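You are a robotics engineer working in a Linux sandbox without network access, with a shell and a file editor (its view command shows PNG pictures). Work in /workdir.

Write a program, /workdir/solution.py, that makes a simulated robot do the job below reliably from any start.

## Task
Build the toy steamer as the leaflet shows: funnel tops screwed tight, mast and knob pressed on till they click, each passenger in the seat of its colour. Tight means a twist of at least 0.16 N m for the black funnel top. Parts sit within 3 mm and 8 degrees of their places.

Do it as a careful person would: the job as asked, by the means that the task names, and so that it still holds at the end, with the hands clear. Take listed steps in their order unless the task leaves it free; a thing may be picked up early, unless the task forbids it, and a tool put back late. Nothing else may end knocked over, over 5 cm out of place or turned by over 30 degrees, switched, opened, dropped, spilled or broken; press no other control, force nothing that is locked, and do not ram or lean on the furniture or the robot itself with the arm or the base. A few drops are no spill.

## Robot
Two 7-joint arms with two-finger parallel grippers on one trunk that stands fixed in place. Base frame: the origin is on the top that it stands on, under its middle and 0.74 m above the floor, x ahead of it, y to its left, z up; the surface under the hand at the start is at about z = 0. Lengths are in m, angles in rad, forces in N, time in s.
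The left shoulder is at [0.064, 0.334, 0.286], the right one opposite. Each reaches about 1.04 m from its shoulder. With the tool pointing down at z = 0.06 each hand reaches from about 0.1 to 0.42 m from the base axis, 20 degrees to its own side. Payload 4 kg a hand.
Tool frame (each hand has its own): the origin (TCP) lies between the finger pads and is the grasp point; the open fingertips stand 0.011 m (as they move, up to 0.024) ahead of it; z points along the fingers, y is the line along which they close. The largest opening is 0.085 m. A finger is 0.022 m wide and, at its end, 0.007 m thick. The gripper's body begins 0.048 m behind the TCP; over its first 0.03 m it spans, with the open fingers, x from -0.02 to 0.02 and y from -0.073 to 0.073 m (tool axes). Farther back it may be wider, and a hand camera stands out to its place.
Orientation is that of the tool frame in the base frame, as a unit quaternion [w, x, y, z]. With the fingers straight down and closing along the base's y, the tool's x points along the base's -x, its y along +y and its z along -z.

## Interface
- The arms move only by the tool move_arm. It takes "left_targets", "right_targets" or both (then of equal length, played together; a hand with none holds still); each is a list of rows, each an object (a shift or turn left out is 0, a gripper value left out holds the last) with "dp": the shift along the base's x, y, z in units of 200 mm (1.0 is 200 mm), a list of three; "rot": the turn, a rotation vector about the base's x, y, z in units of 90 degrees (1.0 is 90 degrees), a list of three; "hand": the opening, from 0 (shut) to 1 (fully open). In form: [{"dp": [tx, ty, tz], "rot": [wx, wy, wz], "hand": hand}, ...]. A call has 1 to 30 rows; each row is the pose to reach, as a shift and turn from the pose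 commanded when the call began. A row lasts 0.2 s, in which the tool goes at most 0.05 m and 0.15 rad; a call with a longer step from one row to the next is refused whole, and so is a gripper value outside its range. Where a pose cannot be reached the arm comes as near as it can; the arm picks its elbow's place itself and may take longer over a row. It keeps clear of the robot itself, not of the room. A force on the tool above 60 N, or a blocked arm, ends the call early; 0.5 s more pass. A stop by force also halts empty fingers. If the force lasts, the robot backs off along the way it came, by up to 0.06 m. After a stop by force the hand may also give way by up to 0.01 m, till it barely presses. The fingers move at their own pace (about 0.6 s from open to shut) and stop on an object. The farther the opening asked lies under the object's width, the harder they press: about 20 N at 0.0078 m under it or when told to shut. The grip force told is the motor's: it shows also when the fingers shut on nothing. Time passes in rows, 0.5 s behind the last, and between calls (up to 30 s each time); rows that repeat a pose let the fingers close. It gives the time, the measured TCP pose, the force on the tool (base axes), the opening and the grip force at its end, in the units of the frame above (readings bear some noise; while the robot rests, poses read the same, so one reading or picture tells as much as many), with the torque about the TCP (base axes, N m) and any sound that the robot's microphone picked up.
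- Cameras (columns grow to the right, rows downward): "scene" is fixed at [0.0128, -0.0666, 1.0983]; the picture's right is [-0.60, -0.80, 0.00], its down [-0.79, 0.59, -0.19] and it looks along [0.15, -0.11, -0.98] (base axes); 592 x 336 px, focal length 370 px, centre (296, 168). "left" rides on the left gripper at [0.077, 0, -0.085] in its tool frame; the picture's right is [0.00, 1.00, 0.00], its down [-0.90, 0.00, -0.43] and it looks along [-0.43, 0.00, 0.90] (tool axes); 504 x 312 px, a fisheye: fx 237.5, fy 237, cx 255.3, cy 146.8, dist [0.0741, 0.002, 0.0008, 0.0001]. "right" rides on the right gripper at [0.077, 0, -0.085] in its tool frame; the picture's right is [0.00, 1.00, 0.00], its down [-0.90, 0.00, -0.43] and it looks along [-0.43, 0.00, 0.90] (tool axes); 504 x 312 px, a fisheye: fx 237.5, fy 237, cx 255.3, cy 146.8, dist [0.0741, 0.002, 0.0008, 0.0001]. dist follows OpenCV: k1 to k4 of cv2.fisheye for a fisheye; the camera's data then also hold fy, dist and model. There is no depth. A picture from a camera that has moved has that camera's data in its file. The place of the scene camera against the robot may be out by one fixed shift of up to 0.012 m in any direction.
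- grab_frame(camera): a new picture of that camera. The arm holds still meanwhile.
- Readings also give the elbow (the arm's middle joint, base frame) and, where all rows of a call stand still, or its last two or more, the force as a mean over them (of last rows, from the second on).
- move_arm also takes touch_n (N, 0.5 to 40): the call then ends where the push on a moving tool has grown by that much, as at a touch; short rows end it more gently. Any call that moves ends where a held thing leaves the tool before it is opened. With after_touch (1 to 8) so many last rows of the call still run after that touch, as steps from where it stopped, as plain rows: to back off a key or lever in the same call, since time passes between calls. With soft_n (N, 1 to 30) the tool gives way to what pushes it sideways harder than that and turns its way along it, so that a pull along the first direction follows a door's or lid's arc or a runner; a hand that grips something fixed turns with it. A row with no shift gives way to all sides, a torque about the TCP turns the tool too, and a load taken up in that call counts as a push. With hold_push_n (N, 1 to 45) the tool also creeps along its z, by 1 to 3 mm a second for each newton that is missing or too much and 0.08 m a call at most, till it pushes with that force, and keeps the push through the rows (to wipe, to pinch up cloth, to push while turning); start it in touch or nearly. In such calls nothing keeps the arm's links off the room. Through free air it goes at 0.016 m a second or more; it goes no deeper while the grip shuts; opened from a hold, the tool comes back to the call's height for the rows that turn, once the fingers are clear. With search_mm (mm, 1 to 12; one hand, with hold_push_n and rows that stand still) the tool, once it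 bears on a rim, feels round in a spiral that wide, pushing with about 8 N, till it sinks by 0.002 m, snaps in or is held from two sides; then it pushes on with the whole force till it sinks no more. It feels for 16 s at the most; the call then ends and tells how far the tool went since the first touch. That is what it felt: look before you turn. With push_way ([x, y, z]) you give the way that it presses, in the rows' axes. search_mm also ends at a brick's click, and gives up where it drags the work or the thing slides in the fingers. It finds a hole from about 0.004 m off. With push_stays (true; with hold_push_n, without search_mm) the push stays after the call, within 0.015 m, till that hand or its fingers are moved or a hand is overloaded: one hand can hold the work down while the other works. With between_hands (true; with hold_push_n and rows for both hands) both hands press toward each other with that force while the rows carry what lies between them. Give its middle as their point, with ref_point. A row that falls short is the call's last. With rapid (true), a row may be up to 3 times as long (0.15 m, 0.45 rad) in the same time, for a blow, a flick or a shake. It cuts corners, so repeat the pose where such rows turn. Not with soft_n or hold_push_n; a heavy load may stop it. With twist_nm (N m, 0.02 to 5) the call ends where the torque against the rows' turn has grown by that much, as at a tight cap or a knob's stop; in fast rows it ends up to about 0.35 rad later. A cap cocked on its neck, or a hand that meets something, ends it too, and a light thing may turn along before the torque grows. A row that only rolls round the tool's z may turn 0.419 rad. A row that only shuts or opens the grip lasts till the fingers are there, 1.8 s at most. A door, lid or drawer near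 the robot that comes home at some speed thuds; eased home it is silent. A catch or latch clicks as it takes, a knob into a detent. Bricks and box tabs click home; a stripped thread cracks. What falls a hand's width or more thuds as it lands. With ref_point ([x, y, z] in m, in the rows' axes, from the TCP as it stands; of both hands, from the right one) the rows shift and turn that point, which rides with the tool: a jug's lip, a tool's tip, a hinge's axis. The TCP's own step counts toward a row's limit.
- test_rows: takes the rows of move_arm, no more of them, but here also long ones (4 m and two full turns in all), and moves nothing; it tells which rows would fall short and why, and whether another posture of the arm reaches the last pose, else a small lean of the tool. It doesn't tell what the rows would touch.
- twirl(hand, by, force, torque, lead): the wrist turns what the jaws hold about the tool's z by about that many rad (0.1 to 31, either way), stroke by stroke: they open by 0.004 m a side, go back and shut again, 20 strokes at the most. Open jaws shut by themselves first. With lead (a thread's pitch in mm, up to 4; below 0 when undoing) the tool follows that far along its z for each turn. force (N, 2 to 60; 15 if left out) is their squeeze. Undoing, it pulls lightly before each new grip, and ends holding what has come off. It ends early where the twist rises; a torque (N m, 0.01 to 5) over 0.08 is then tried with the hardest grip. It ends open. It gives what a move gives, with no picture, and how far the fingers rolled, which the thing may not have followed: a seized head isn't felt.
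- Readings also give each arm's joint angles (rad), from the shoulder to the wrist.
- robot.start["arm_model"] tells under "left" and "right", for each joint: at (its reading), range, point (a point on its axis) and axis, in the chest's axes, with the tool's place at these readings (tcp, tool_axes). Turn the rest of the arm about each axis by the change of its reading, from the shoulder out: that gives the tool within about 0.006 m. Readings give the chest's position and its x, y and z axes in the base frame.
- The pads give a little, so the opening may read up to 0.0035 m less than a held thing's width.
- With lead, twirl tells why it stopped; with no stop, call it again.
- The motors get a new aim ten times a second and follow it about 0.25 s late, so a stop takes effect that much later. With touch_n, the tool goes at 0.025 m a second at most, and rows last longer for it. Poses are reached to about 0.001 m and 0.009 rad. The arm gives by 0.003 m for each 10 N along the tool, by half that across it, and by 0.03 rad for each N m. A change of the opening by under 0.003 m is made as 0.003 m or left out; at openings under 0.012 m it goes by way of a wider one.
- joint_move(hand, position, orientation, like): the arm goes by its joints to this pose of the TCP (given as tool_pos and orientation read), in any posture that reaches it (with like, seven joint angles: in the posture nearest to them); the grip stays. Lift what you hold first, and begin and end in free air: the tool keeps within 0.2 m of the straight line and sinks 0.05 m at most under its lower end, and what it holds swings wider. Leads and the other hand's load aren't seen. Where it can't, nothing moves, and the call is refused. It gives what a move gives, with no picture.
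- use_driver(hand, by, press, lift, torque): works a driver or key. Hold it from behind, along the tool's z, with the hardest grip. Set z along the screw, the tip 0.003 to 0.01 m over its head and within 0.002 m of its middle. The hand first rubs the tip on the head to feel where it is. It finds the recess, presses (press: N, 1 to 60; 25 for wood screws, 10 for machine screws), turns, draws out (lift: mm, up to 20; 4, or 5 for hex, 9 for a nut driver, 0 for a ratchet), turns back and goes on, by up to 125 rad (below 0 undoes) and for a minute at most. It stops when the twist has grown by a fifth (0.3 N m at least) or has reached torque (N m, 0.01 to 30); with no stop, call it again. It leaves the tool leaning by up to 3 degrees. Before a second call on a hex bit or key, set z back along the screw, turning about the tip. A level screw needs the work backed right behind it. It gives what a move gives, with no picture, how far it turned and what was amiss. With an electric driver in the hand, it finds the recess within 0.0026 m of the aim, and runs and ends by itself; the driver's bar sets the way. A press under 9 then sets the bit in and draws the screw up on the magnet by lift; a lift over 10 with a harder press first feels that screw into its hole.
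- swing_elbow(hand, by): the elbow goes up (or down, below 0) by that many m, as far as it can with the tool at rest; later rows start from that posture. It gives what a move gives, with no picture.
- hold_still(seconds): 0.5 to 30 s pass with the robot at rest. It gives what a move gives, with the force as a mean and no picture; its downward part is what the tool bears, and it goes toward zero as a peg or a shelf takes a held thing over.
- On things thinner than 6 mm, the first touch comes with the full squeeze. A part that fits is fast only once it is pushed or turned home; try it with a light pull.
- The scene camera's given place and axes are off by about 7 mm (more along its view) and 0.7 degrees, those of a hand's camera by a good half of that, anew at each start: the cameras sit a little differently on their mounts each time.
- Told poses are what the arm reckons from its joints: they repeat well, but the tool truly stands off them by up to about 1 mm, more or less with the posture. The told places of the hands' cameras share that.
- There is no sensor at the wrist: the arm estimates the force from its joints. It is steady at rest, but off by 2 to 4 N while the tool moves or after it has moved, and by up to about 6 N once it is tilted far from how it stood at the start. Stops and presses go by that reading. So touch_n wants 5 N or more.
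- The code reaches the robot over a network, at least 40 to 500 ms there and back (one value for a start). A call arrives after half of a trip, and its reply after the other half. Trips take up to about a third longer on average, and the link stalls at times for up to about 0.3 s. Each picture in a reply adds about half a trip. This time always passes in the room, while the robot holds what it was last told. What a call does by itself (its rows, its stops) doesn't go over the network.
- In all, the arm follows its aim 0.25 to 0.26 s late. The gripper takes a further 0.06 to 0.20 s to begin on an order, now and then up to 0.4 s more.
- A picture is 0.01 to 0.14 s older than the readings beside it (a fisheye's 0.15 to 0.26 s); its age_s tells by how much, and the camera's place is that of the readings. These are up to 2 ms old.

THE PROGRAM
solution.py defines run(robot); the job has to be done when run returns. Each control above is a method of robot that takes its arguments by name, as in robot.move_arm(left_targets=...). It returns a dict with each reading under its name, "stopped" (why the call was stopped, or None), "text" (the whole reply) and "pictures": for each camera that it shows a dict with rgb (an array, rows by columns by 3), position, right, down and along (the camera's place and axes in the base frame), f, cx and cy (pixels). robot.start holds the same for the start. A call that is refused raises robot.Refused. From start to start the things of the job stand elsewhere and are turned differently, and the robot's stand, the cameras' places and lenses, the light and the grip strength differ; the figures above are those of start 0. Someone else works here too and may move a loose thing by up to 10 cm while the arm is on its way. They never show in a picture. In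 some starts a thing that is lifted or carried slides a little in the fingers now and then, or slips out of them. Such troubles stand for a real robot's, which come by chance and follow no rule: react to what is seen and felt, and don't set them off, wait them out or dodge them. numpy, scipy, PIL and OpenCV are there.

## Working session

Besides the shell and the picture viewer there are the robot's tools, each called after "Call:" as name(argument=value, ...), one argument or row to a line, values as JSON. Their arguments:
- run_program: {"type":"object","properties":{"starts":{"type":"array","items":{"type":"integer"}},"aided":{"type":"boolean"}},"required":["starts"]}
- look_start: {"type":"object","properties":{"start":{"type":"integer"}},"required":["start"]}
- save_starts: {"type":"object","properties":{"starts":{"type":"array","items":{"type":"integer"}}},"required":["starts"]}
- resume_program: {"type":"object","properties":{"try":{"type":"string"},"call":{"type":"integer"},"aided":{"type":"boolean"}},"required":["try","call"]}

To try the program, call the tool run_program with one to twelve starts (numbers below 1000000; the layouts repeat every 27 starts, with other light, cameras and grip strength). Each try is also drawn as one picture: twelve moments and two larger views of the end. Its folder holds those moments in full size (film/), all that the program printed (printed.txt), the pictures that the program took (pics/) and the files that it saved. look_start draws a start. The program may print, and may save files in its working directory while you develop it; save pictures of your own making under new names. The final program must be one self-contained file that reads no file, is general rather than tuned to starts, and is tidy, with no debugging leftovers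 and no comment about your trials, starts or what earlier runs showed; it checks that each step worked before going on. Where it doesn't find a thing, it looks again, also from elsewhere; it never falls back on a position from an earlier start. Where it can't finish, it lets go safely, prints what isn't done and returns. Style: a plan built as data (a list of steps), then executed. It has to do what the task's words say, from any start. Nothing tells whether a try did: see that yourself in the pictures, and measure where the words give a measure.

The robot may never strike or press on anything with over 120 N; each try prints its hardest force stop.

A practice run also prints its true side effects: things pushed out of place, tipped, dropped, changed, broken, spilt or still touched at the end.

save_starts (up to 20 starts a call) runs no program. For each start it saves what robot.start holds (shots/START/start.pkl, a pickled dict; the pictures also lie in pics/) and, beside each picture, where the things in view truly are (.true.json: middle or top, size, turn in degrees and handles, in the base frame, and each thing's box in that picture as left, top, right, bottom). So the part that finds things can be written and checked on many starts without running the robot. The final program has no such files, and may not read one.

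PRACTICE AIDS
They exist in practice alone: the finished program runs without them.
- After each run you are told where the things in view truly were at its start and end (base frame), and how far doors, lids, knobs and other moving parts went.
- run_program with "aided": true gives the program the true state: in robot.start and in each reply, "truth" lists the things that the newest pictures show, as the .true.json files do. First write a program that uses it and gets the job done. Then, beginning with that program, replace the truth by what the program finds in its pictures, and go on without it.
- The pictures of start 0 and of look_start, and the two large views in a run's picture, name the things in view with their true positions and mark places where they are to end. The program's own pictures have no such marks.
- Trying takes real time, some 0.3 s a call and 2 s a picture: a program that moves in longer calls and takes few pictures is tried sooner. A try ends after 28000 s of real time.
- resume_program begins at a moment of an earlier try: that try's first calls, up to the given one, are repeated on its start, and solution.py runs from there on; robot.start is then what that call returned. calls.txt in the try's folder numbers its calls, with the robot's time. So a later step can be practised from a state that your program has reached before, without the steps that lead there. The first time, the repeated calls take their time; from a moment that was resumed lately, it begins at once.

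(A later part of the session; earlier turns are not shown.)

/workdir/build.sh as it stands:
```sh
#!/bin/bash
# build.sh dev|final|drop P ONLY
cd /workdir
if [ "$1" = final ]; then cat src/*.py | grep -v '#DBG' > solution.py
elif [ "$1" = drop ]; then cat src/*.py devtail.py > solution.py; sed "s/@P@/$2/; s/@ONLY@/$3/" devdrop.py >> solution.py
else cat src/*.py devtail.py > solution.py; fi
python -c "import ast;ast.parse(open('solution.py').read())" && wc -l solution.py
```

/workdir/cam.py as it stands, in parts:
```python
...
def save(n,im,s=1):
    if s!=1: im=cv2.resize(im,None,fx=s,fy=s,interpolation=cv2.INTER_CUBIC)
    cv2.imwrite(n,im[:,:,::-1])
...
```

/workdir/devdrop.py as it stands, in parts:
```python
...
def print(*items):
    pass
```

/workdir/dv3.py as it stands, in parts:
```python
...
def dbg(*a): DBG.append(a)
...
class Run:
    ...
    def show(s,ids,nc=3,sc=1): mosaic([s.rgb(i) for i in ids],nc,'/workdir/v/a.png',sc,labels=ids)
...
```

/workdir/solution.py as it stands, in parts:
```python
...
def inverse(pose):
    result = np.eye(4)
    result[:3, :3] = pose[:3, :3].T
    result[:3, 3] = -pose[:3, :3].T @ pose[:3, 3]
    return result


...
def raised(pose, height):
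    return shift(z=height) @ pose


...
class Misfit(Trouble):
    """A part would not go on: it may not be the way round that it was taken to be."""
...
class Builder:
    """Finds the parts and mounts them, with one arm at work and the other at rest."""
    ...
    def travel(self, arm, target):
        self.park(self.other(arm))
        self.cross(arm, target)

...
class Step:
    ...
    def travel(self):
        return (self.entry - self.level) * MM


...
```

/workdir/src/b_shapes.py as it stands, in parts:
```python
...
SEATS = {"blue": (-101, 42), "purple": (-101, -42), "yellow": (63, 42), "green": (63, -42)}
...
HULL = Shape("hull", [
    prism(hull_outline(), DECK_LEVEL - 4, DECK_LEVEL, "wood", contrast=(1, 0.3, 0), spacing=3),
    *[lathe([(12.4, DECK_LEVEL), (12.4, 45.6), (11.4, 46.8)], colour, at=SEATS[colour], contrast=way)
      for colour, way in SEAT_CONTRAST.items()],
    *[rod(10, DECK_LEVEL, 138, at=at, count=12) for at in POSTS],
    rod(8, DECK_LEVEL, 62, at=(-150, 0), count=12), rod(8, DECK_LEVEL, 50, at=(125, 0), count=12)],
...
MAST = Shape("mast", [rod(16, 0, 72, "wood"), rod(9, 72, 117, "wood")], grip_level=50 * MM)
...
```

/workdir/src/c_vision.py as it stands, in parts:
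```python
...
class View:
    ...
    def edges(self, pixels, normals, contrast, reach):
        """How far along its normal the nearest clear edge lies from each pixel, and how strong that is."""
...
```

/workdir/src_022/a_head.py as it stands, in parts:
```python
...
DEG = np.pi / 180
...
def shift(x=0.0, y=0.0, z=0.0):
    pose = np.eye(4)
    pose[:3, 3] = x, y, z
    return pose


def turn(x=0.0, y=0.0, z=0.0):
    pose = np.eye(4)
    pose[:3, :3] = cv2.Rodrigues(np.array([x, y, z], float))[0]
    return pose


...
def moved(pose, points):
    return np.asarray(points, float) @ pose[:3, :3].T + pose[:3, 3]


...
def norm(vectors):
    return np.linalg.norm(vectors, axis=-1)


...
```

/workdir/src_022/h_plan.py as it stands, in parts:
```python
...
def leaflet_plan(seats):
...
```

View /tmp/m.png

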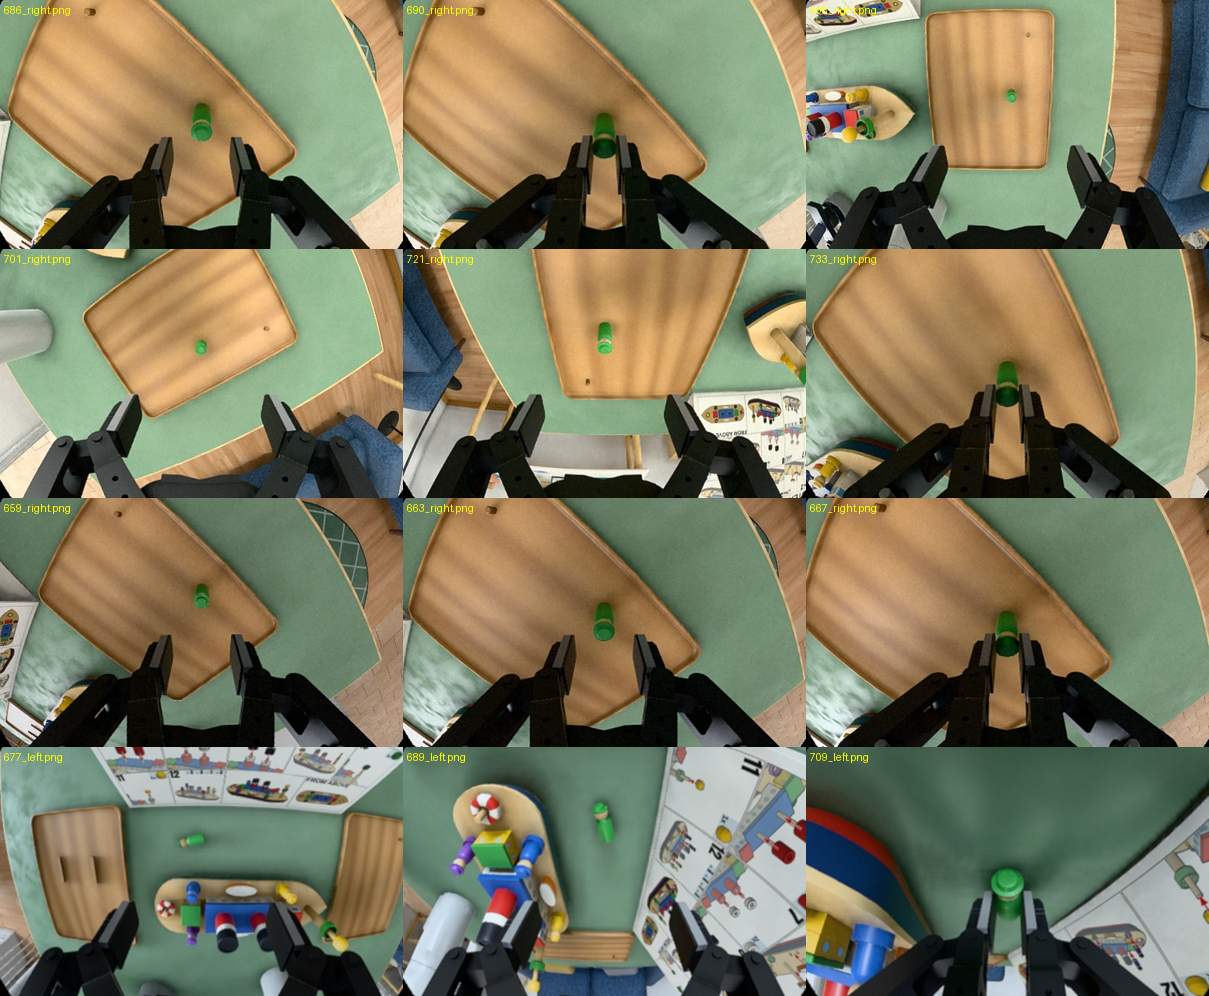

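```bash
cd /workdir && ./build.sh drop 1.0 top,knob,basket && cat >> solution.py <<'EOF'


_MIS = set()
_drop_insert = Builder.insert


def _insert2(self, arm, seat, entry, short):
    name = arm.held.shape.name
    if name in ("mast", "purple passenger", "cabin") and name not in _MIS:
        _MIS.add(name)
        self.travel(arm, raised(self.scene.hull.pose @ seat @ inverse(arm.held.pose), entry + 0.05))
        raise Misfit(f"the {name} did not go on (test)")
    return _drop_insert(self, arm, seat, entry, short)


Builder.insert = _insert2
EOF
python undef.py
```

```text
2224 solution.py
undefined set()
unused {'__getattr__'}
attrs? set()
```

Call:
run_program(
  starts=[89,16,12,14,23,25],
  aided=true,
)

```text
start 89: the program ran to its end; ended at 2624 s after 1046 calls; force stops 0; side effects: none; picture: runs/024_start89/film.png
truly, at the start (base frame, m): toy steamer hull middle [0.306, -0.165, 0.069], turned -88.0 degrees; orange lifeboat middle [0.292, 0.207, 0.013], turned -90.0 degrees; orange lifeboat middle [0.292, 0.124, 0.013], turned -90.0 degrees; white saloon block middle [0.455, 0.195, 0.02], turned -90.0 degrees; blue upper deck middle [0.37, 0.195, 0.017], turned -90.0 degrees; tall wheelhouse middle [0.452, -0.423, 0.032], turned -90.0 degrees; low yellow cabin middle [0.292, 0.277, 0.019], turned -90.0 degrees; red funnel middle [0.199, 0.265, 0.022], turned -7.0 degrees; white funnel band middle [0.378, -0.423, 0.011], turned -90.0 degrees; red funnel middle [0.072, 0.225, 0.017], turned -118.0 degrees; white funnel band middle [0.304, -0.423, 0.011], turned -90.0 degrees; green lookout basket middle [0.378, -0.567, 0.013], turned -90.0 degrees; green peg passenger middle [0.304, -0.567, 0.03], turned -90.0 degrees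; yellow peg passenger middle [0.23, -0.423, 0.03], turned -90.0 degrees; purple peg passenger middle [0.23, -0.495, 0.03], turned -90.0 degrees; blue peg passenger middle [0.23, -0.567, 0.03], turned -90.0 degrees
truly, at the end (base frame, m): toy steamer hull middle [0.305, -0.166, 0.069], turned -88.0 degrees; orange lifeboat middle [0.261, -0.15, 0.048], turned -88.0 degrees; orange lifeboat middle [0.348, -0.147, 0.048], turned -88.0 degrees; white saloon block middle [0.305, -0.148, 0.055], turned -88.0 degrees; blue upper deck middle [0.304, -0.149, 0.074], turned -88.0 degrees; tall wheelhouse middle [0.308, -0.234, 0.067], turned -88.0 degrees; low yellow cabin middle [0.302, -0.062, 0.054], turned 92.0 degrees; red funnel middle [0.306, -0.178, 0.095], turned -96.0 degrees; white funnel band middle [0.304, -0.119, 0.118], turned 24.0 degrees; red funnel middle [0.303, -0.118, 0.095], turned -40.0 degrees; green lookout basket middle [0.309, -0.291, 0.12], turned -32.0 degrees; green peg passenger middle [0.266, -0.231, 0.065], turned -87.0 degrees; yellow peg passenger middle [0.35, -0.227, 0.065], turned -102.0 degrees; purple peg passenger middle [0.26, -0.067, 0.065], turned 47.0 degrees; blue peg passenger middle [0.344, -0.064, 0.065], turned 17.0 degrees; striped lifebuoy middle [0.3, -0.016, 0.046], turned -36.0 degrees
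failed: []

start 16: the program ran to its end; ended at 2022 s after 955 calls; force stops 0; side effects: none; picture: runs/024_start16/film.png
truly, at the start (base frame, m): toy steamer hull middle [0.3, -0.15, 0.069], turned -90.0 degrees; orange lifeboat middle [0.292, 0.207, 0.013], turned -90.0 degrees; orange lifeboat middle [0.292, 0.124, 0.013], turned -90.0 degrees; white saloon block middle [0.455, 0.195, 0.02], turned -90.0 degrees; blue upper deck middle [0.37, 0.195, 0.017], turned -90.0 degrees; tall wheelhouse middle [0.452, -0.423, 0.032], turned -90.0 degrees; low yellow cabin middle [0.292, 0.277, 0.019], turned -90.0 degrees; red funnel middle [0.225, 0.267, 0.022], turned -90.0 degrees; white funnel band middle [0.378, -0.423, 0.011], turned -90.0 degrees; red funnel middle [0.225, 0.195, 0.022], turned -90.0 degrees; white funnel band middle [0.304, -0.423, 0.011], turned -90.0 degrees; green lookout basket middle [0.378, -0.567, 0.013], turned -90.0 degrees; green peg passenger middle [0.304, -0.567, 0.03], turned -90.0 degrees; yellow peg passenger middle [0.23, -0.423, 0.03], turned -90.0 degrees; purple peg passenger middle [0.23, -0.495, 0.03], turned -90.0 degrees; blue peg passenger middle [0.23, -0.567, 0.03], turned -90.0 degrees
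truly, at the end (base frame, m): toy steamer hull middle [0.3, -0.15, 0.069], turned -90.0 degrees; orange lifeboat middle [0.256, -0.133, 0.048], turned -89.0 degrees; orange lifeboat middle [0.344, -0.132, 0.048], turned -90.0 degrees; white saloon block middle [0.3, -0.133, 0.055], turned -90.0 degrees; blue upper deck middle [0.3, -0.132, 0.074], turned -90.0 degrees; tall wheelhouse middle [0.3, -0.218, 0.067], turned -90.0 degrees; low yellow cabin middle [0.3, -0.046, 0.054], turned 90.0 degrees; red funnel middle [0.3, -0.102, 0.095], turned -126.0 degrees; white funnel band middle [0.3, -0.103, 0.118], turned 21.0 degrees; red funnel middle [0.3, -0.162, 0.095], turned -106.0 degrees; green lookout basket middle [0.301, -0.275, 0.12], turned -16.0 degrees; green peg passenger middle [0.258, -0.213, 0.065], turned -90.0 degrees; yellow peg passenger middle [0.343, -0.213, 0.065], turned -105.0 degrees; purple peg passenger middle [0.258, -0.049, 0.065], turned 45.0 degrees; blue peg passenger middle [0.342, -0.049, 0.065], turned 15.0 degrees; striped lifebuoy middle [0.3, 0.001, 0.046], turned 7.0 degrees
failed: []

start 12: the program ran to its end; ended at 2124 s after 984 calls; force stops 0; side effects: none; picture: runs/024_start12/film.png
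truly, at the start (base frame, m): toy steamer hull middle [0.3, -0.15, 0.069], turned -90.0 degrees; orange lifeboat middle [0.292, 0.207, 0.013], turned -90.0 degrees; orange lifeboat middle [0.292, 0.124, 0.013], turned -90.0 degrees; white saloon block middle [0.455, 0.195, 0.02], turned -90.0 degrees; blue upper deck middle [0.37, 0.195, 0.017], turned -90.0 degrees; tall wheelhouse middle [0.452, -0.423, 0.032], turned -90.0 degrees; low yellow cabin middle [0.292, 0.277, 0.019], turned -90.0 degrees; red funnel middle [0.21, 0.26, 0.022], turned -116.0 degrees; white funnel band middle [0.378, -0.423, 0.011], turned -90.0 degrees; red funnel middle [0.225, 0.195, 0.022], turned -90.0 degrees; white funnel band middle [0.304, -0.423, 0.011], turned -90.0 degrees; green lookout basket middle [0.378, -0.567, 0.013], turned -90.0 degrees; green peg passenger middle [0.304, -0.567, 0.03], turned -90.0 degrees; yellow peg passenger middle [0.23, -0.423, 0.03], turned -90.0 degrees; purple peg passenger middle [0.23, -0.495, 0.03], turned -90.0 degrees; blue peg passenger middle [0.23, -0.567, 0.03], turned -90.0 degrees
truly, at the end (base frame, m): toy steamer hull middle [0.3, -0.149, 0.069], turned -90.0 degrees; orange lifeboat middle [0.256, -0.131, 0.048], turned -90.0 degrees; orange lifeboat middle [0.344, -0.131, 0.048], turned -90.0 degrees; white saloon block middle [0.3, -0.132, 0.055], turned -90.0 degrees; blue upper deck middle [0.3, -0.132, 0.074], turned -90.0 degrees; tall wheelhouse middle [0.3, -0.218, 0.067], turned -90.0 degrees; low yellow cabin middle [0.3, -0.045, 0.054], turned 90.0 degrees; red funnel middle [0.3, -0.101, 0.095], turned -146.0 degrees; white funnel band middle [0.3, -0.102, 0.118], turned 21.0 degrees; red funnel middle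 [0.3, -0.161, 0.095], turned -105.0 degrees; green lookout basket middle [0.3, -0.274, 0.12], turned 8.0 degrees; green peg passenger middle [0.257, -0.212, 0.065], turned -90.0 degrees; yellow peg passenger middle [0.342, -0.212, 0.065], turned -117.0 degrees; purple peg passenger middle [0.258, -0.049, 0.065], turned 34.0 degrees; blue peg passenger middle [0.341, -0.048, 0.065], turned 15.0 degrees; striped lifebuoy middle [0.3, 0.001, 0.046], turned -15.0 degrees
failed: ['knob']

start 14: the program ran to its end; ended at 2636 s after 1185 calls; force stops 0; side effects: none; picture: runs/024_start14/film.png
truly, at the start (base frame, m): toy steamer hull middle [0.3, -0.15, 0.069], turned -90.0 degrees; orange lifeboat middle [0.292, 0.207, 0.013], turned -90.0 degrees; orange lifeboat middle [0.292, 0.124, 0.013], turned -90.0 degrees; white saloon block middle [0.455, 0.195, 0.02], turned -90.0 degrees; blue upper deck middle [0.37, 0.195, 0.017], turned -90.0 degrees; tall wheelhouse middle [0.452, -0.423, 0.032], turned -90.0 degrees; low yellow cabin middle [0.292, 0.277, 0.019], turned -90.0 degrees; red funnel middle [0.2, 0.29, 0.022], turned -34.0 degrees; white funnel band middle [0.378, -0.423, 0.011], turned -90.0 degrees; red funnel middle [0.225, 0.195, 0.022], turned -90.0 degrees; white funnel band middle [0.304, -0.423, 0.011], turned -90.0 degrees; green lookout basket middle [0.378, -0.567, 0.013], turned -90.0 degrees; green peg passenger middle [0.304, -0.567, 0.03], turned -90.0 degrees; yellow peg passenger middle [0.23, -0.423, 0.03], turned -90.0 degrees; purple peg passenger middle [0.23, -0.495, 0.03], turned -90.0 degrees; blue peg passenger middle [0.23, -0.567, 0.03], turned -90.0 degrees
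truly, at the end (base frame, m): toy steamer hull middle [0.299, -0.15, 0.069], turned -91.0 degrees; orange lifeboat middle [0.255, -0.132, 0.048], turned -91.0 degrees; orange lifeboat middle [0.343, -0.132, 0.048], turned -92.0 degrees; white saloon block middle [0.299, -0.132, 0.055], turned -91.0 degrees; blue upper deck middle [0.299, -0.132, 0.074], turned -91.0 degrees; tall wheelhouse middle [0.298, -0.218, 0.067], turned -91.0 degrees; low yellow cabin middle [0.3, -0.046, 0.054], turned 89.0 degrees; red funnel middle [0.299, -0.101, 0.095], turned -84.0 degrees; white funnel band middle [0.299, -0.101, 0.118], turned 20.0 degrees; red funnel middle [0.299, -0.161, 0.095], turned -95.0 degrees; green lookout basket middle [0.297, -0.275, 0.12], turned 171.0 degrees; green peg passenger middle [0.255, -0.213, 0.065], turned -91.0 degrees; yellow peg passenger middle [0.34, -0.214, 0.065], turned -106.0 degrees; purple peg passenger middle [0.258, -0.049, 0.065], turned 44.0 degrees; blue peg passenger middle [0.342, -0.05, 0.065], turned -119.0 degrees; striped lifebuoy middle [0.301, 0.002, 0.046], turned -40.0 degrees
failed: []

start 23: the program ran to its end; ended at 2176 s after 1081 calls; force stops 0; side effects: none; picture: runs/024_start23/film.png
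truly, at the start (base frame, m): toy steamer hull middle [0.3, -0.1, 0.069], turned -90.0 degrees; orange lifeboat middle [0.292, 0.257, 0.013], turned -90.0 degrees; orange lifeboat middle [0.292, 0.174, 0.013], turned -90.0 degrees; white saloon block middle [0.455, 0.245, 0.02], turned -90.0 degrees; blue upper deck middle [0.37, 0.245, 0.017], turned -90.0 degrees; tall wheelhouse middle [0.452, -0.373, 0.032], turned -90.0 degrees; low yellow cabin middle [0.292, 0.327, 0.019], turned -90.0 degrees; red funnel middle [0.225, 0.317, 0.022], turned -90.0 degrees; white funnel band middle [0.378, -0.373, 0.011], turned -90.0 degrees; red funnel middle [0.225, 0.245, 0.022], turned -90.0 degrees; white funnel band middle [0.304, -0.373, 0.011], turned -90.0 degrees; green lookout basket middle [0.378, -0.517, 0.013], turned -90.0 degrees; green peg passenger middle [0.304, -0.517, 0.03], turned -90.0 degrees; yellow peg passenger middle [0.23, -0.373, 0.03], turned -90.0 degrees; purple peg passenger middle [0.23, -0.445, 0.03], turned -90.0 degrees; blue peg passenger middle [0.23, -0.517, 0.03], turned -90.0 degrees
truly, at the end (base frame, m): toy steamer hull middle [0.3, -0.1, 0.069], turned -90.0 degrees; orange lifeboat middle [0.257, -0.081, 0.048], turned -90.0 degrees; orange lifeboat middle [0.344, -0.082, 0.048], turned -90.0 degrees; white saloon block middle [0.3, -0.081, 0.055], turned -89.0 degrees; blue upper deck middle [0.3, -0.083, 0.074], turned -90.0 degrees; tall wheelhouse middle [0.3, -0.168, 0.067], turned -90.0 degrees; low yellow cabin middle [0.3, 0.005, 0.054], turned 90.0 degrees; red funnel middle [0.3, -0.052, 0.095], turned -150.0 degrees; white funnel band middle [0.3, -0.051, 0.118], turned 21.0 degrees; red funnel middle [0.3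, -0.112, 0.095], turned -115.0 degrees; white funnel band middle [0.3, -0.112, 0.118], turned 21.0 degrees; green lookout basket middle [0.3, -0.225, 0.12], turned 20.0 degrees; green peg passenger middle [0.257, -0.163, 0.065], turned -58.0 degrees; yellow peg passenger middle [0.343, -0.163, 0.065], turned -105.0 degrees; purple peg passenger middle [0.258, 0.001, 0.065], turned 60.0 degrees; blue peg passenger middle [0.342, 0.001, 0.065], turned 15.0 degrees
failed: []

start 25: the program ran to its end; ended at 2122 s after 1082 calls; force stops 0; side effects: none; picture: runs/024_start25/film.png
truly, at the start (base frame, m): toy steamer hull middle [0.3, -0.15, 0.069], turned -90.0 degrees; orange lifeboat middle [0.292, 0.207, 0.013], turned -90.0 degrees; orange lifeboat middle [0.292, 0.124, 0.013], turned -90.0 degrees; white saloon block middle [0.455, 0.195, 0.02], turned -90.0 degrees; blue upper deck middle [0.37, 0.195, 0.017], turned -90.0 degrees; tall wheelhouse middle [0.452, -0.423, 0.032], turned -90.0 degrees; low yellow cabin middle [0.292, 0.277, 0.019], turned -90.0 degrees; red funnel middle [0.225, 0.267, 0.022], turned -90.0 degrees; white funnel band middle [0.378, -0.423, 0.011], turned -90.0 degrees; red funnel middle [0.225, 0.195, 0.022], turned -90.0 degrees; white funnel band middle [0.304, -0.423, 0.011], turned -90.0 degrees; green lookout basket middle [0.378, -0.567, 0.013], turned -90.0 degrees; green peg passenger middle [0.304, -0.567, 0.03], turned -90.0 degrees; yellow peg passenger middle [0.23, -0.423, 0.03], turned -90.0 degrees; purple peg passenger middle [0.23, -0.495, 0.03], turned -90.0 degrees; blue peg passenger middle [0.23, -0.567, 0.03], turned -90.0 degrees
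truly, at the end (base frame, m): toy steamer hull middle [0.3, -0.15, 0.069], turned -90.0 degrees; orange lifeboat middle [0.257, -0.131, 0.048], turned -91.0 degrees; orange lifeboat middle [0.344, -0.133, 0.048], turned -90.0 degrees; white saloon block middle [0.3, -0.133, 0.055], turned -90.0 degrees; blue upper deck middle [0.3, -0.133, 0.074], turned -90.0 degrees; tall wheelhouse middle [0.3, -0.219, 0.067], turned -90.0 degrees; low yellow cabin middle [0.3, -0.046, 0.054], turned 90.0 degrees; red funnel middle [0.3, -0.102, 0.095], turned -128.0 degrees; white funnel band middle [0.3, -0.102, 0.118], turned 20.0 degrees; red funnel middle [0.3, -0.162, 0.095], turned -105.0 degrees; green lookout basket middle [0.3, -0.275, 0.12], turned 73.0 degrees; green peg passenger middle [0.258, -0.213, 0.065], turned -86.0 degrees; yellow peg passenger middle [0.343, -0.213, 0.065], turned -96.0 degrees; purple peg passenger middle [0.258, -0.049, 0.065], turned 45.0 degrees; blue peg passenger middle [0.342, -0.05, 0.065], turned 15.0 degrees; striped lifebuoy middle [0.301, 0.0, 0.046], turned 86.0 degrees
failed: []
```

```bash
cd /workdir; cat drops.py | head -30; python drops.py 024_start89 024_start16 024_start12 024_start14 024_start23 024_start25 2>&1 | cut -c1-200 | head -60
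```

```text
import pickle,sys,re,numpy as np
for run in sys.argv[1:]:
    log=pickle.load(open(f'/workdir/runs/{run}/log.pkl','rb'));L=open(f'/workdir/runs/{run}/dbg.txt').read().split('\n');print('--',run)
    secs=[];
    for l in L:
        if '=====' in l: secs.append([])
        if secs and l: secs[-1].append(l)
    for s in secs:
        name=s[0].split('===== ')[1].split(' (')[0];d=[l for l in s if ' DROP ' in l];failed=any('FAILED' in l for l in s)
        if not d and not failed: continue
        tr=[l.split('TROUBLE ')[1].replace('the '+name,'~').replace('the ','')[:26] for l in s if 'TROUBLE' in l]
        tr=[t for i,t in enumerate(tr) if (i==0 or t!=tr[i-1]) and 'slipped' not in t]
        land=seen=''
        if d:
            i=int(d[0].split()[0]);p=np.array(re.search(r'\[(.*)\]',d[0])[1].split(),float)/1000
            for j in range(i+4,min(len(log),i+40)):
                if log[j][0]=='grab_frame':
                    c=[x for x in log[j][2].get('truth',[]) if name.split()[-1] in x['name'] and ('band' in x['name'])==('band' in name) and ('top' in x['name'])==('top' in name) and (name.split()[-1]!='passenger' or name.split()[0] in x['name'])]
                    if c: x=min(c,key=lambda x:np.hypot(*(np.array(x['centre'])-p)[:2]));land=f"{[round(1000*v) for v in x['centre']]} t{x['tilt']}";break
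            sn=[l for l in s if ' seen '+name in l and 'True' in l and int(l.split()[0])>i]
            if sn: m=re.search(r'(\d+) seen .*?\[(.*?)\] ([\d.]+) (\[.*\])',sn[0]);seen=f"+{int(m[1])-i} {np.array(m[2].split(),float).round().astype(int).tolist()} t{float(m[3]):.0f} {m[4][6:-1]}"
            land=f'@{i} z{p[2]*1000:.0f} '+land
        print('XX' if failed else 'ok',name[:9],land.replace(', ',','),'|',seen.replace(', ',','),'|',';'.join(tr)[:70])
-- 024_start89
ok funnel to @424 z139  | +29 [412,-279,11] t0 e0.65 c0.87 | 
ok basket @630 z83 [381,-569,13] t0 | +29 [382,-569,13] t0 e0.74 c0.91 | 
ok knob @701 z197  | +37 [299,-424,17] t25 e0.79 c0.91 | ~ or a thing beside it has
-- 024_start16
ok funnel to @403 z185  | +31 [282,-292,51] t0 e0.80 c0.99 | 
ok funnel to @503 z175  | +29 [477,-152,14] t90 e0.69 c0.93 | 
-- 024_start12
ok funnel to @434 z185  | +25 [406,-137,11] t180 e0.91 c1.00 | 
ok basket @654 z64 [381,-567,13] t0 | +29 [382,-567,13] t0 e0.88 c0.91 | 
XX knob @725 z182  | +29 [286,-358,14] t21 e0.94 c0.98 | fingers met something on t
-- 024_start14
ok funnel to @410 z176  | +22 [306,-188,93] t89 e0.80 c1.00 | ~ was not where it had bee
ok funnel to @548 z106  | +29 [437,-453,16] t0 e0.86 c0.99 | 
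ok basket @722 z171 [475,-281,8] t180 | +29 [475,-280,8] t180 e0.93 c0.91 | 
ok knob @843 z204  | +37 [292,-413,16] t90 e0.84 c0.78 | 
-- 024_start23
ok funnel to @412 z129  | +41 [134,-269,11] t180 e0.95 c0.99 | ~ or a thing beside it has
ok funnel to @584 z177  | +29 [470,-168,15] t86 e0.82 c0.99 | fingers met something on t
ok basket @784 z81 [300,-475,13] t0 | +29 [301,-475,13] t0 e0.86 c0.90 | 
ok knob @856 z104  | +29 [304,-444,16] t0 e0.96 c0.85 | 
-- 024_start25
ok funnel to @498 z130 [473,-270,15] t86 | +29 [473,-269,14] t90 e0.84 c0.88 | ~ could not be taken as it
ok basket @819 z195 [300,-312,48] t0 | +23 [300,-311,48] t0 e0.89 c0.98 | 
ok knob @885 z206  |  | 
```

```bash
cd /workdir && awk '/===== knob/,/===== blue/' runs/024_start12/dbg.txt | grep -v cross | cut -c1-170 | head -60
```

```text
 709 ===== knob (125, 0)
 709 grip right [ 304.04 -494.92   32.79] yaw -45.00 lean -0.00 open 45.60 cost 0.10
 709 grip right [ 300.08 -274.72  177.49] yaw 15.09 lean -0.00 open 45.60 cost 0.10
 715 look knob [ 0.86 -0.67  0.  ] [1.00 e1.00 c0.99]
 719 look knob [-0.48  0.3   0.  ] [1.00 e0.92 c0.98]
 722 shut 20.40 [-0.05 -0.04  0.12]
 723 gripped [-0.04 -0.26  0.04] [0.56 e0.70 c0.95]
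 725 DROP knob share 0.83 lean 0.00 [ 300.79 -312.23  181.8 ]
 726   >> move_arm thud None
 727 TROUBLE the knob slipped out of the fingers
 728 hunt [ 0.3  -0.31  0.  ] ['knob']
 735 suspect knob [ 287.52 -356.44   10.8 ] 90.00 [1.00 e0.97 c1.00]
 754 identify [ 287.5  -356.34   10.8 ] 90.00 [1.00 e0.71 c0.97] [ 286.38 -357.6    14.39] 20.77 [1.00 e0.94 c0.98]
 754 seen knob [ 286.38 -357.6    14.39] 20.77 [1.00 e0.94 c0.98] True
 754 grip left [ 284.12 -354.01   35.05] yaw -115.71 lean -11.36 open 45.60 cost 2.17
 754 grip left [426.29 -66.84  32.97] yaw -135.00 lean -30.00 open 45.60 cost 2.17
 760 look knob [-0.95 -0.68  0.  ] [1.00 e0.94 c1.00]
 764 look knob [-0.05 -0.39  0.  ] [1.00 e0.91 c1.00]
 766   >> move_arm None stopped in row 7 (left hand): the force on the tool changed by as much as was asked; the commanded pose now li
 766 TROUBLE the fingers met something on their way to the knob
 767 grip left [ 283.13 -355.07   35.05] yaw -115.71 lean -11.36 open 45.60 cost 2.79
 767 grip left [426.29 -66.84  32.97] yaw -135.00 lean -30.00 open 45.60 cost 2.79
 771 look knob [0.14 0.11 0.  ] [1.00 e0.92 c1.00]
 775 look knob [-0.42 -0.24  0.  ] [1.00 e0.87 c1.00]
 777   >> move_arm None stopped in row 7 (left hand): the force on the tool changed by as much as was asked; the commanded pose now li
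 777 TROUBLE the fingers met something on their way to the knob
 778 grip left [ 282.85 -355.2    35.05] yaw -115.71 lean -11.36 open 45.60 cost 3.74
 778 grip left [426.29 -66.84  32.97] yaw -135.00 lean -30.00 open 45.60 cost 3.74
 782 look knob [0.84 0.59 0.  ] [1.00 e0.96 c1.00]
 786 look knob [-1.12 -0.66  0.  ] [1.00 e0.81 c1.00]
 788   >> move_arm None stopped in row 6 (left hand): the force on the tool changed by as much as was asked; the commanded pose now li
 788 TROUBLE the fingers met something on their way to the knob
 789 grip left [ 282.57 -355.27   35.05] yaw -115.71 lean -11.36 open 45.60 cost 4.71
 789 grip left [426.29 -66.84  32.97] yaw -135.00 lean -30.00 open 45.60 cost 4.71
 793 look knob [0.93 0.45 0.  ] [1.00 e0.96 c1.00]
 797 look knob [-0.52 -0.49  0.  ] [1.00 e0.84 c1.00]
 799   >> move_arm None stopped in row 6 (left hand): the force on the tool changed by as much as was asked; the commanded pose now li
 799 TROUBLE the fingers met something on their way to the knob
 800 FAILED knob
 800 ===== blue passenger (-101, 42)
```

```bash
cd /workdir && cat > t40.py <<'EOF'
exec(open('/workdir/dv3.py').read())
R=Run('024_start12')
ids=[i for i in R.frames if 735<=i<=775]
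print(ids)
R.show(ids[1:7],3,1)
for i in (765,766,776,777,787,788):
    n,a,r=R.log[i];print(i,n,np.array(r['left_tool_pos'])*1000,r['left_ft_force'],r['left_grip_width'],r['left_joint angles'],len(a.get('left_targets',[])),a.get('touch_n'))
print([l for l in R.dbg if 'survey' in l])
print([x for x in R.log[764][2]['truth'] if 'hull' in x['name']])
EOF
python t40.py
```

```text
[735, 739, 744, 749, 754, 760, 764, 771, 775]
765 move_arm [ 282.9 -354.6   69.2] [1.1, -0.3, 0.4] 0.0456 [1.229, 1.021, -0.045, 1.005, 0.03, 0.857, 0.742] 2 None
766 move_arm [ 282.7 -355.3   57.8] [5.2, -2.0, 0.4] 0.0456 [1.234, 1.04, -0.042, 1.0, 0.035, 0.848, 0.735] 9 8
776 move_arm [ 282.6 -354.5   68.9] [-0.2, -0.9, -0.1] 0.0456 [1.236, 1.019, -0.031, 1.007, 0.019, 0.855, 0.747] 2 None
777 move_arm [ 281.6 -355.5   55.5] [0.8, -2.4, -0.2] 0.0456 [1.241, 1.04, -0.03, 1.007, 0.023, 0.84, 0.74] 9 8
787 move_arm [ 282.  -355.3   68.9] [2.7, -2.1, 0.2] 0.0456 [1.237, 1.021, -0.031, 1.005, 0.021, 0.857, 0.744] 2 None
788 move_arm [ 282.3 -355.9   58.6] [3.4, -1.7, 0.4] 0.0456 [1.239, 1.037, -0.033, 1.004, 0.026, 0.845, 0.74] 9 8
["  53 survey {'blue': (-101, 42), 'purple': (-101, -42), 'yellow': (63, 42), 'green': (63, -42)} [array([341.34, 193.98,   0.  ]), array([ 341.85, -495.17,    0.  ]), array([ 570.75, -150.05,    0.  ])]"]
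[{'name': 'toy steamer hull', 'centre': [0.3, -0.15, 0.069], 'size': [0.35, 0.115, 0.138], 'yaw': -90.0, 'tilt': 0, 'foot_top_z': [0.0, 0.138]}]
```

View /workdir/v/a.png

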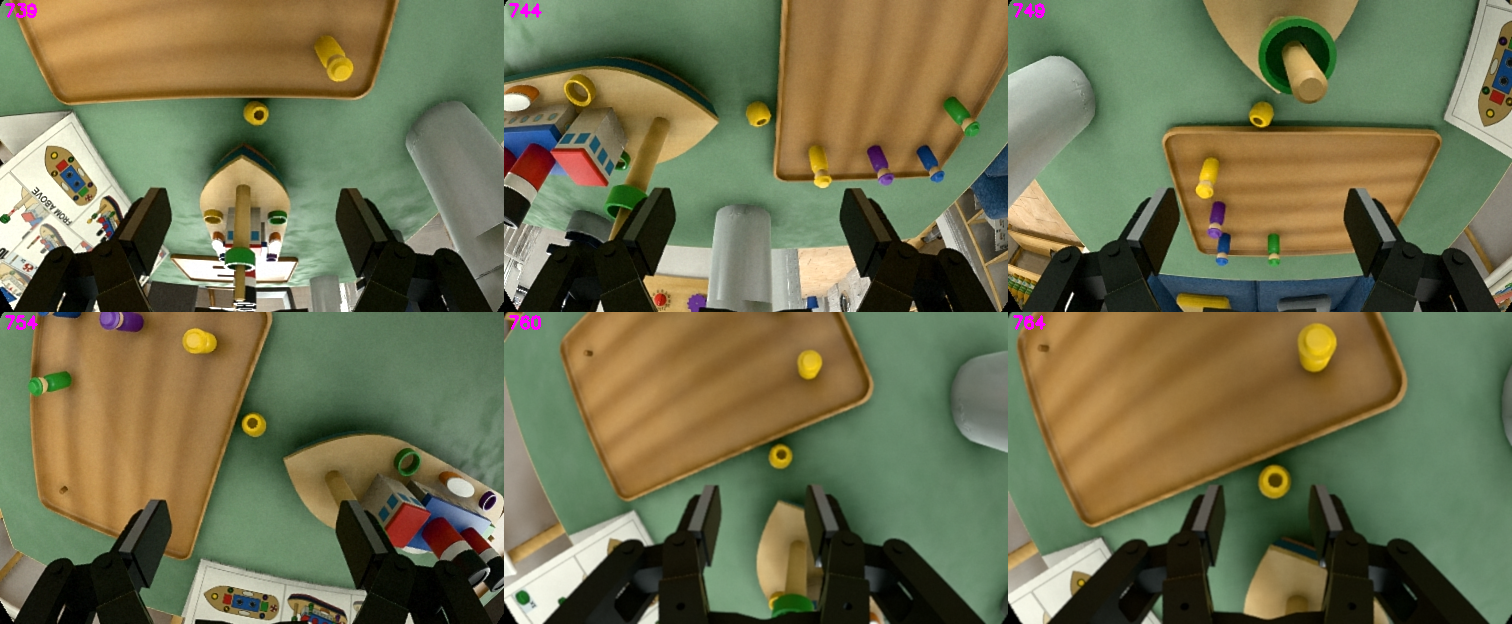

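```bash
cd /workdir && cat > t40.py <<'EOF'
exec(open('/workdir/dv3.py').read())
R=Run('024_start12')
print(R.log[766][2]['text'][:900])
for i in (765,766,767,768,776,777,787,788,798,799):
    n,a,r=R.log[i]
    w,x,y,z=r['left_orientation'];T=shift(*r['left_tool_pos']);T[:3,:3]=Rotation.from_quat([x,y,z,w]).as_matrix()
    print(i,n,r['t'],T[:3,3]*1000,r['left_ft_force'],r['left_wrist_torque'],'mast top in tool',moved(inverse(T),[.300,-.275,.157])*1000,'basket',moved(inverse(T),[.297,-.2885,.128])*1000)
for i in (754,760,764,771,775,782,786,793,797): print(i,[(x['centre'],x['yaw'],x['tilt']) for x in R.log[i][2]['truth'] if 'hull' in x['name'] or 'basket' in x['name']])
# all false/true 'met something' in past runs
import glob
for f in sorted(glob.glob('runs/02*/dbg.txt')):
    L=open(f).read().split('\n')
    for k,l in enumerate(L):
        if 'met something' in l: print(f.split('/')[1],l[:90],[x[5:75] for x in L[max(0,k-9):k] if ' grip ' in x or 'shove' in x][:1])
EOF
python t40.py | cut -c1-260
```

```text
t: 1732.5
left_tool_pos: [0.2827, -0.3553, 0.0578]
left_orientation: [-0.035, -0.534, 0.836, -0.122]
left_ft_force: [5.2, -2.0, 0.4]
left_wrist_torque: [0.34, 0.89, 0.1]
left_grip_width: 0.0456
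left_gripper_force: 0.1
left_joint angles: [1.234, 1.04, -0.042, 1.0, 0.035, 0.848, 0.735]
left_elbow: [0.185, -0.0099, 0.499]
right_tool_pos: [0.2894, -0.6, 0.3008]
right_orientation: [-0.001, 0.906, -0.423, 0.002]
right_ft_force: [0.2, -1.7, 0.0]
right_wrist_torque: [-0.06, -0.01, 0.11]
right_grip_width: 0.0852
right_gripper_force: 0.0
right_joint angles: [-0.831, 0.126, 0.049, 1.744, -0.01, 1.271, 0.007]
right_elbow: [0.0921, -0.3731, 0.703]
left joints allow a turn about the tool's z of: [2.793, -4.363]
chest position: [-0.0, 0.0, 0.2857]
chest axes: [[1.0, 0.0, 0.0], [0.0, 1.0, 0.0], [0.0, 0.0, 1.0]]
stopped in row 7 (left hand): the force on the tool changed by as much as was asked; the comm
765 move_arm 1730.5 [ 282.9 -354.6   69.2] [1.1, -0.3, 0.4] [0.13, 0.31, -0.01] mast top in tool [ -60.11    2.22 -103.53] basket [-52.67   4.24 -72.34]
766 move_arm 1732.5 [ 282.7 -355.3   57.8] [5.2, -2.0, 0.4] [0.34, 0.89, 0.1] mast top in tool [ -59.66    0.01 -114.14] basket [-51.92   2.14 -83.03]
767 move_arm 1735.2 [ 282.5 -354.5  219.6] [2.6, -0.1, 0.2] [0.08, 0.52, 0.13] mast top in tool [-89.79  26.62  42.11] basket [-82.23  28.78  73.26]
768 joint_move 1737.8 [ 283.1 -354.6  138.6] [1.6, -0.5, -1.3] [0.15, 0.45, 0.07] mast top in tool [-73.9   13.6  -36.24] basket [-66.34  15.76  -5.09]
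776 move_arm 1745.8 [ 282.6 -354.5   68.9] [-0.2, -0.9, -0.1] [0.19, 0.19, 0.08] mast top in tool [ -60.5     1.41 -103.55] basket [-52.93   3.57 -72.4 ]
777 move_arm 1747.9 [ 281.6 -355.5   55.5] [0.8, -2.4, -0.2] [0.23, 0.07, -0.11] mast top in tool [ -59.53   -1.26 -116.51] basket [-51.88   0.88 -85.38]
787 move_arm 1761.1 [ 282.  -355.3   68.9] [2.7, -2.1, 0.2] [0.37, 0.46, -0.09] mast top in tool [ -61.46    1.19 -103.7 ] basket [-53.9    3.35 -72.55]
788 move_arm 1763.1 [ 282.3 -355.9   58.6] [3.4, -1.7, 0.4] [0.34, 0.7, 0.04] mast top in tool [ -60.21   -0.06 -113.65] basket [-52.55   2.09 -82.52]
798 move_arm 1776.3 [ 281.8 -354.7   69.1] [2.2, 0.3, -0.3] [0.24, 0.43, -0.05] mast top in tool [ -61.06    0.8  -103.35] basket [-53.49   2.96 -72.2 ]
799 move_arm 1778.3 [ 281.  -355.2   55.4] [2.1, -0.7, -0.4] [0.34, 0.33, -0.01] mast top in tool [ -59.53   -2.05 -116.48] basket [-51.87   0.11 -85.35]
754 [([0.3, -0.15, 0.069], -90.0, 0), ([0.3, -0.275, 0.12], 1.0, 0)]
760 [([0.3, -0.15, 0.069], -90.0, 0), ([0.3, -0.275, 0.12], 1.0, 0)]
764 [([0.3, -0.15, 0.069], -90.0, 0), ([0.3, -0.275, 0.12], 1.0, 0)]
771 [([0.3, -0.15, 0.069], -90.0, 0), ([0.3, -0.274, 0.12], 2.0, 0)]
775 [([0.3, -0.15, 0.069], -90.0, 0), ([0.3, -0.274, 0.12], 2.0, 0)]
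782 [([0.3, -0.15, 0.069], -90.0, 0), ([0.3, -0.275, 0.12], 8.0, 0)]
786 [([0.3, -0.15, 0.069], -90.0, 0), ([0.3, -0.275, 0.12], 8.0, 0)]
793 [([0.3, -0.15, 0.069], -90.0, 0), ([0.3, -0.274, 0.12], 9.0, 0)]
797 [([0.3, -0.15, 0.069], -90.0, 0), ([0.3, -0.274, 0.12], 9.0, 0)]
024_start12  766 TROUBLE the fingers met something on their way to the knob ['grip left [ 284.12 -354.01   35.05] yaw -115.71 lean -11.36 open 45.60']
024_start12  777 TROUBLE the fingers met something on their way to the knob ['grip left [ 283.13 -355.07   35.05] yaw -115.71 lean -11.36 open 45.60']
024_start12  788 TROUBLE the fingers met something on their way to the knob ['grip left [ 282.85 -355.2    35.05] yaw -115.71 lean -11.36 open 45.60']
024_start12  799 TROUBLE the fingers met something on their way to the knob ['grip left [ 282.57 -355.27   35.05] yaw -115.71 lean -11.36 open 45.60']
024_start23  546 TROUBLE the fingers met something on their way to the funnel top ['grip right [ 415.66 -508.32   35.3 ] yaw 180.00 lean -0.00 open 52.80 ']
024_start23  557 TROUBLE the fingers met something on their way to the funnel top ['grip right [ 416.21 -507.27   35.3 ] yaw 180.00 lean -0.00 open 52.80 ']
024_start23  568 TROUBLE the fingers met something on their way to the funnel top ['grip right [ 416.28 -507.46   35.3 ] yaw 180.00 lean -0.00 open 52.80 ']
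```

```bash
cd /workdir && cat > t40.py <<'EOF'
exec(open('/workdir/dv3.py').read())
R=Run('024_start23')
for i in (545,546,556,557,567,568):
    n,a,r=R.log[i]
    w,x,y,z=r['right_orientation'];T=shift(*r['right_tool_pos']);T[:3,:3]=Rotation.from_quat([x,y,z,w]).as_matrix()
    print(i,n,T[:3,3]*1000,r['right_ft_force'],r['right_wrist_torque'],str(r['stopped'])[:18],len(a['right_targets']),'mast top in tool',moved(inverse(T),[.452,-.517,.122])*1000)
print('\n'.join(l[:130] for l in R.dbg if l and 535<=int(l.split()[0])<=584 and ('grip' in l or 'TROU' in l)))
R.show([i for i in R.frames if 536<=i<=546][:2],2,1)
EOF
python t40.py | cut -c1-200; ls v pics | head -30
```

```text
545 move_arm [ 415.4 -507.1   63.6] [-1.5, -0.6, -1.1] [0.15, -0.2, -0.24] None 2 mast top in tool [-36.41  -9.87 -58.53]
546 move_arm [ 415.9 -507.5   39.3] [-2.8, -1.4, 2.2] [0.12, -0.46, -0.13] stopped in row 7 ( 7 mast top in tool [-35.97  -9.69 -82.73]
556 move_arm [ 415.7 -507.8   63.4] [-2.1, -2.7, -1.9] [0.29, -0.38, -0.16] None 2 mast top in tool [-36.1   -9.17 -58.73]
557 move_arm [ 416.4 -508.5   39.4] [-2.7, -3.2, -1.7] [0.39, -0.4, -0.14] stopped in row 7 ( 7 mast top in tool [-35.96  -8.85 -82.4 ]
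567 move_arm [ 415.7 -507.5   62.7] [-1.1, -2.1, -1.6] [0.17, -0.21, -0.12] None 2 mast top in tool [-36.46  -9.59 -59.19]
568 move_arm [ 416.5 -507.5   39.3] [-0.7, -1.8, -0.5] [0.13, -0.15, -0.19] stopped in row 7 ( 7 mast top in tool [-35.87  -9.69 -82.52]
 546 TROUBLE the fingers met something on their way to the funnel top
 547 grip right [ 416.21 -507.27   35.3 ] yaw 180.00 lean -0.00 open 52.80 cost 1.36
 547 grip right [301.07 -52.42 154.3 ] yaw 44.98 lean -0.00 open 52.80 cost 1.36
 557 TROUBLE the fingers met something on their way to the funnel top
 558 grip right [ 416.28 -507.46   35.3 ] yaw 180.00 lean -0.00 open 52.80 cost 2.36
 558 grip right [301.07 -52.42 154.3 ] yaw 44.98 lean -0.00 open 52.80 cost 2.36
 568 TROUBLE the fingers met something on their way to the funnel top
 569 grip right [ 416.18 -507.43   35.3 ] yaw 180.00 lean -0.00 open 52.80 cost 3.36
 569 grip right [301.07 -52.42 154.3 ] yaw 44.98 lean -0.00 open 52.80 cost 3.36
 581 gripped [ 0.03  0.17 -0.03] [0.71 e0.22 c0.91]
pics:

v:
a.png
b.png
leaf.png
sc0.png
sc12.png
sc24.png
```

View /workdir/v/a.png

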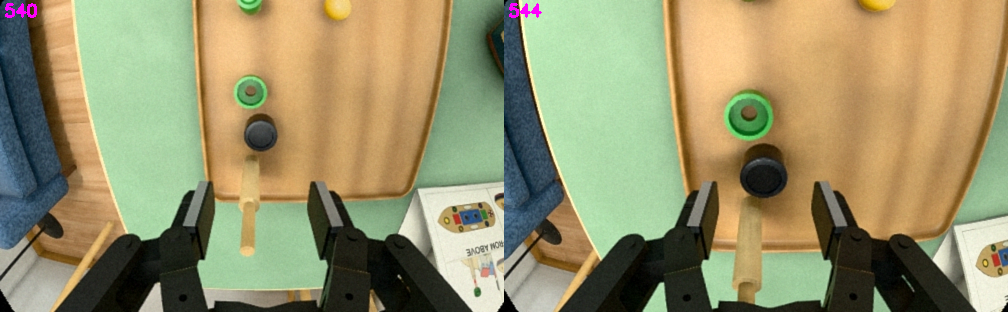

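```bash
cd /workdir && cat > t41.py <<'EOF'
exec(open('/workdir/dv3.py').read())
import matplotlib;matplotlib.use('Agg')
EOF
python t41.py 2>&1 | tail -1
cat > t41.py <<'EOF'
exec(open('/workdir/dv3.py').read())
plan=leaflet_plan(SEATS)
pts=[]
for run in sorted(glob.glob('runs/020_*')+glob.glob('runs/021_*')+glob.glob('runs/024_*')):
    R=Run(run.split('/')[-1])
    marks=[(int(l.split()[0]),l.split('===== ')[1].split(' (')[0]) for l in R.dbg if '=====' in l]
    if len(marks)<20 or any('FAILED' in l for l in R.dbg): continue
    bad=[int(l.split()[0]) for l in R.dbg if 'met something' in l]
    hull=None;t0=R.log[0][2]['truth'];dy=[x for x in t0 if 'saloon' in x['name']][0]['centre'][1]-.195
    for i,(n,a,r) in enumerate(R.log):
        if not isinstance(r,dict): continue
        for x in r.get('truth') or []:
            if 'hull' in x['name']: hull=shift(*x['centre'][:2])@turn(z=x['yaw']*DEG)
        if n!='move_arm' or i in bad: continue
        side='left' if 'left_targets' in a else 'right'
        k=sum(m<i for m,_ in marks)-1
        if k<0: continue
        w,x,y,z=r[side+'_orientation'];T=shift(*r[side+'_tool_pos']);T[:3,:3]=Rotation.from_quat([x,y,z,w]).as_matrix()
        P=[moved(hull,s.edges[0]) for s in HULL.solids[5:7]]+[moved(hull@st.seat,st.part.cloud) for st in plan[6:min(k,16)]]
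        if k<13: P.append(moved(shift(.452,-.567+dy,.005),MAST.cloud))
        Q=moved(inverse(T),np.vstack(P))*1000
        Q=Q[(Q[:,2]<-70)&(norm(Q[:,:2])<75)]
        pts+=[(*q,k) for q in Q]
pts=np.array(pts);np.save('/tmp/pts.npy',pts);print(len(pts))
az=np.degrees(np.arctan2(np.abs(pts[:,1]),pts[:,0]));rr=norm(pts[:,:2])
print('az   ',*[f'{a:5d}' for a in range(0,180,20)])
for z in range(70,135,5):
    row=[]
    for a in range(0,180,20):
        m=(pts[:,2]<=-z)&(pts[:,2]>-z-5)&(az>=a)&(az<a+20)
        row.append(f'{rr[m].min():5.0f}' if m.any() else '    -')
    print(f'{-z:5d}',*row)
m=(pts[:,2]<-80)&(rr<61);print({int(k):int((pts[m,3]==k).sum()) for k in np.unique(pts[m,3])})
EOF
python t41.py
```

```text
ModuleNotFoundError: No module named 'matplotlib'
4573
az        0    20    40    60    80   100   120   140   160
  -70     -     -    48    50     -    49    47    37    33
  -75     -     -    66    67     -    70    70    37    33
  -80     -     -    66    68     -    72    68    37    33
  -85     -     -    66    71     -    71    66    71    69
  -90     -     -     -     -     -    69    64    72    69
  -95     -     -     -     -     -     -    63    71    69
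 -100     -     -     -     -     -    69    67     -     -
 -105     -     -     -     -     -    60    60     -     -
 -110     -     -     -     -     -    58    59     -     -
 -115     -     -     -     -     -    56    58     -     -
 -120     -     -     -     -     -    55    56     -     -
 -125     -     -     -     -     -    63    56     -     -
 -130     -     -     -     -     -    63    65     -     -
{11: 18, 14: 16, 15: 65}
```

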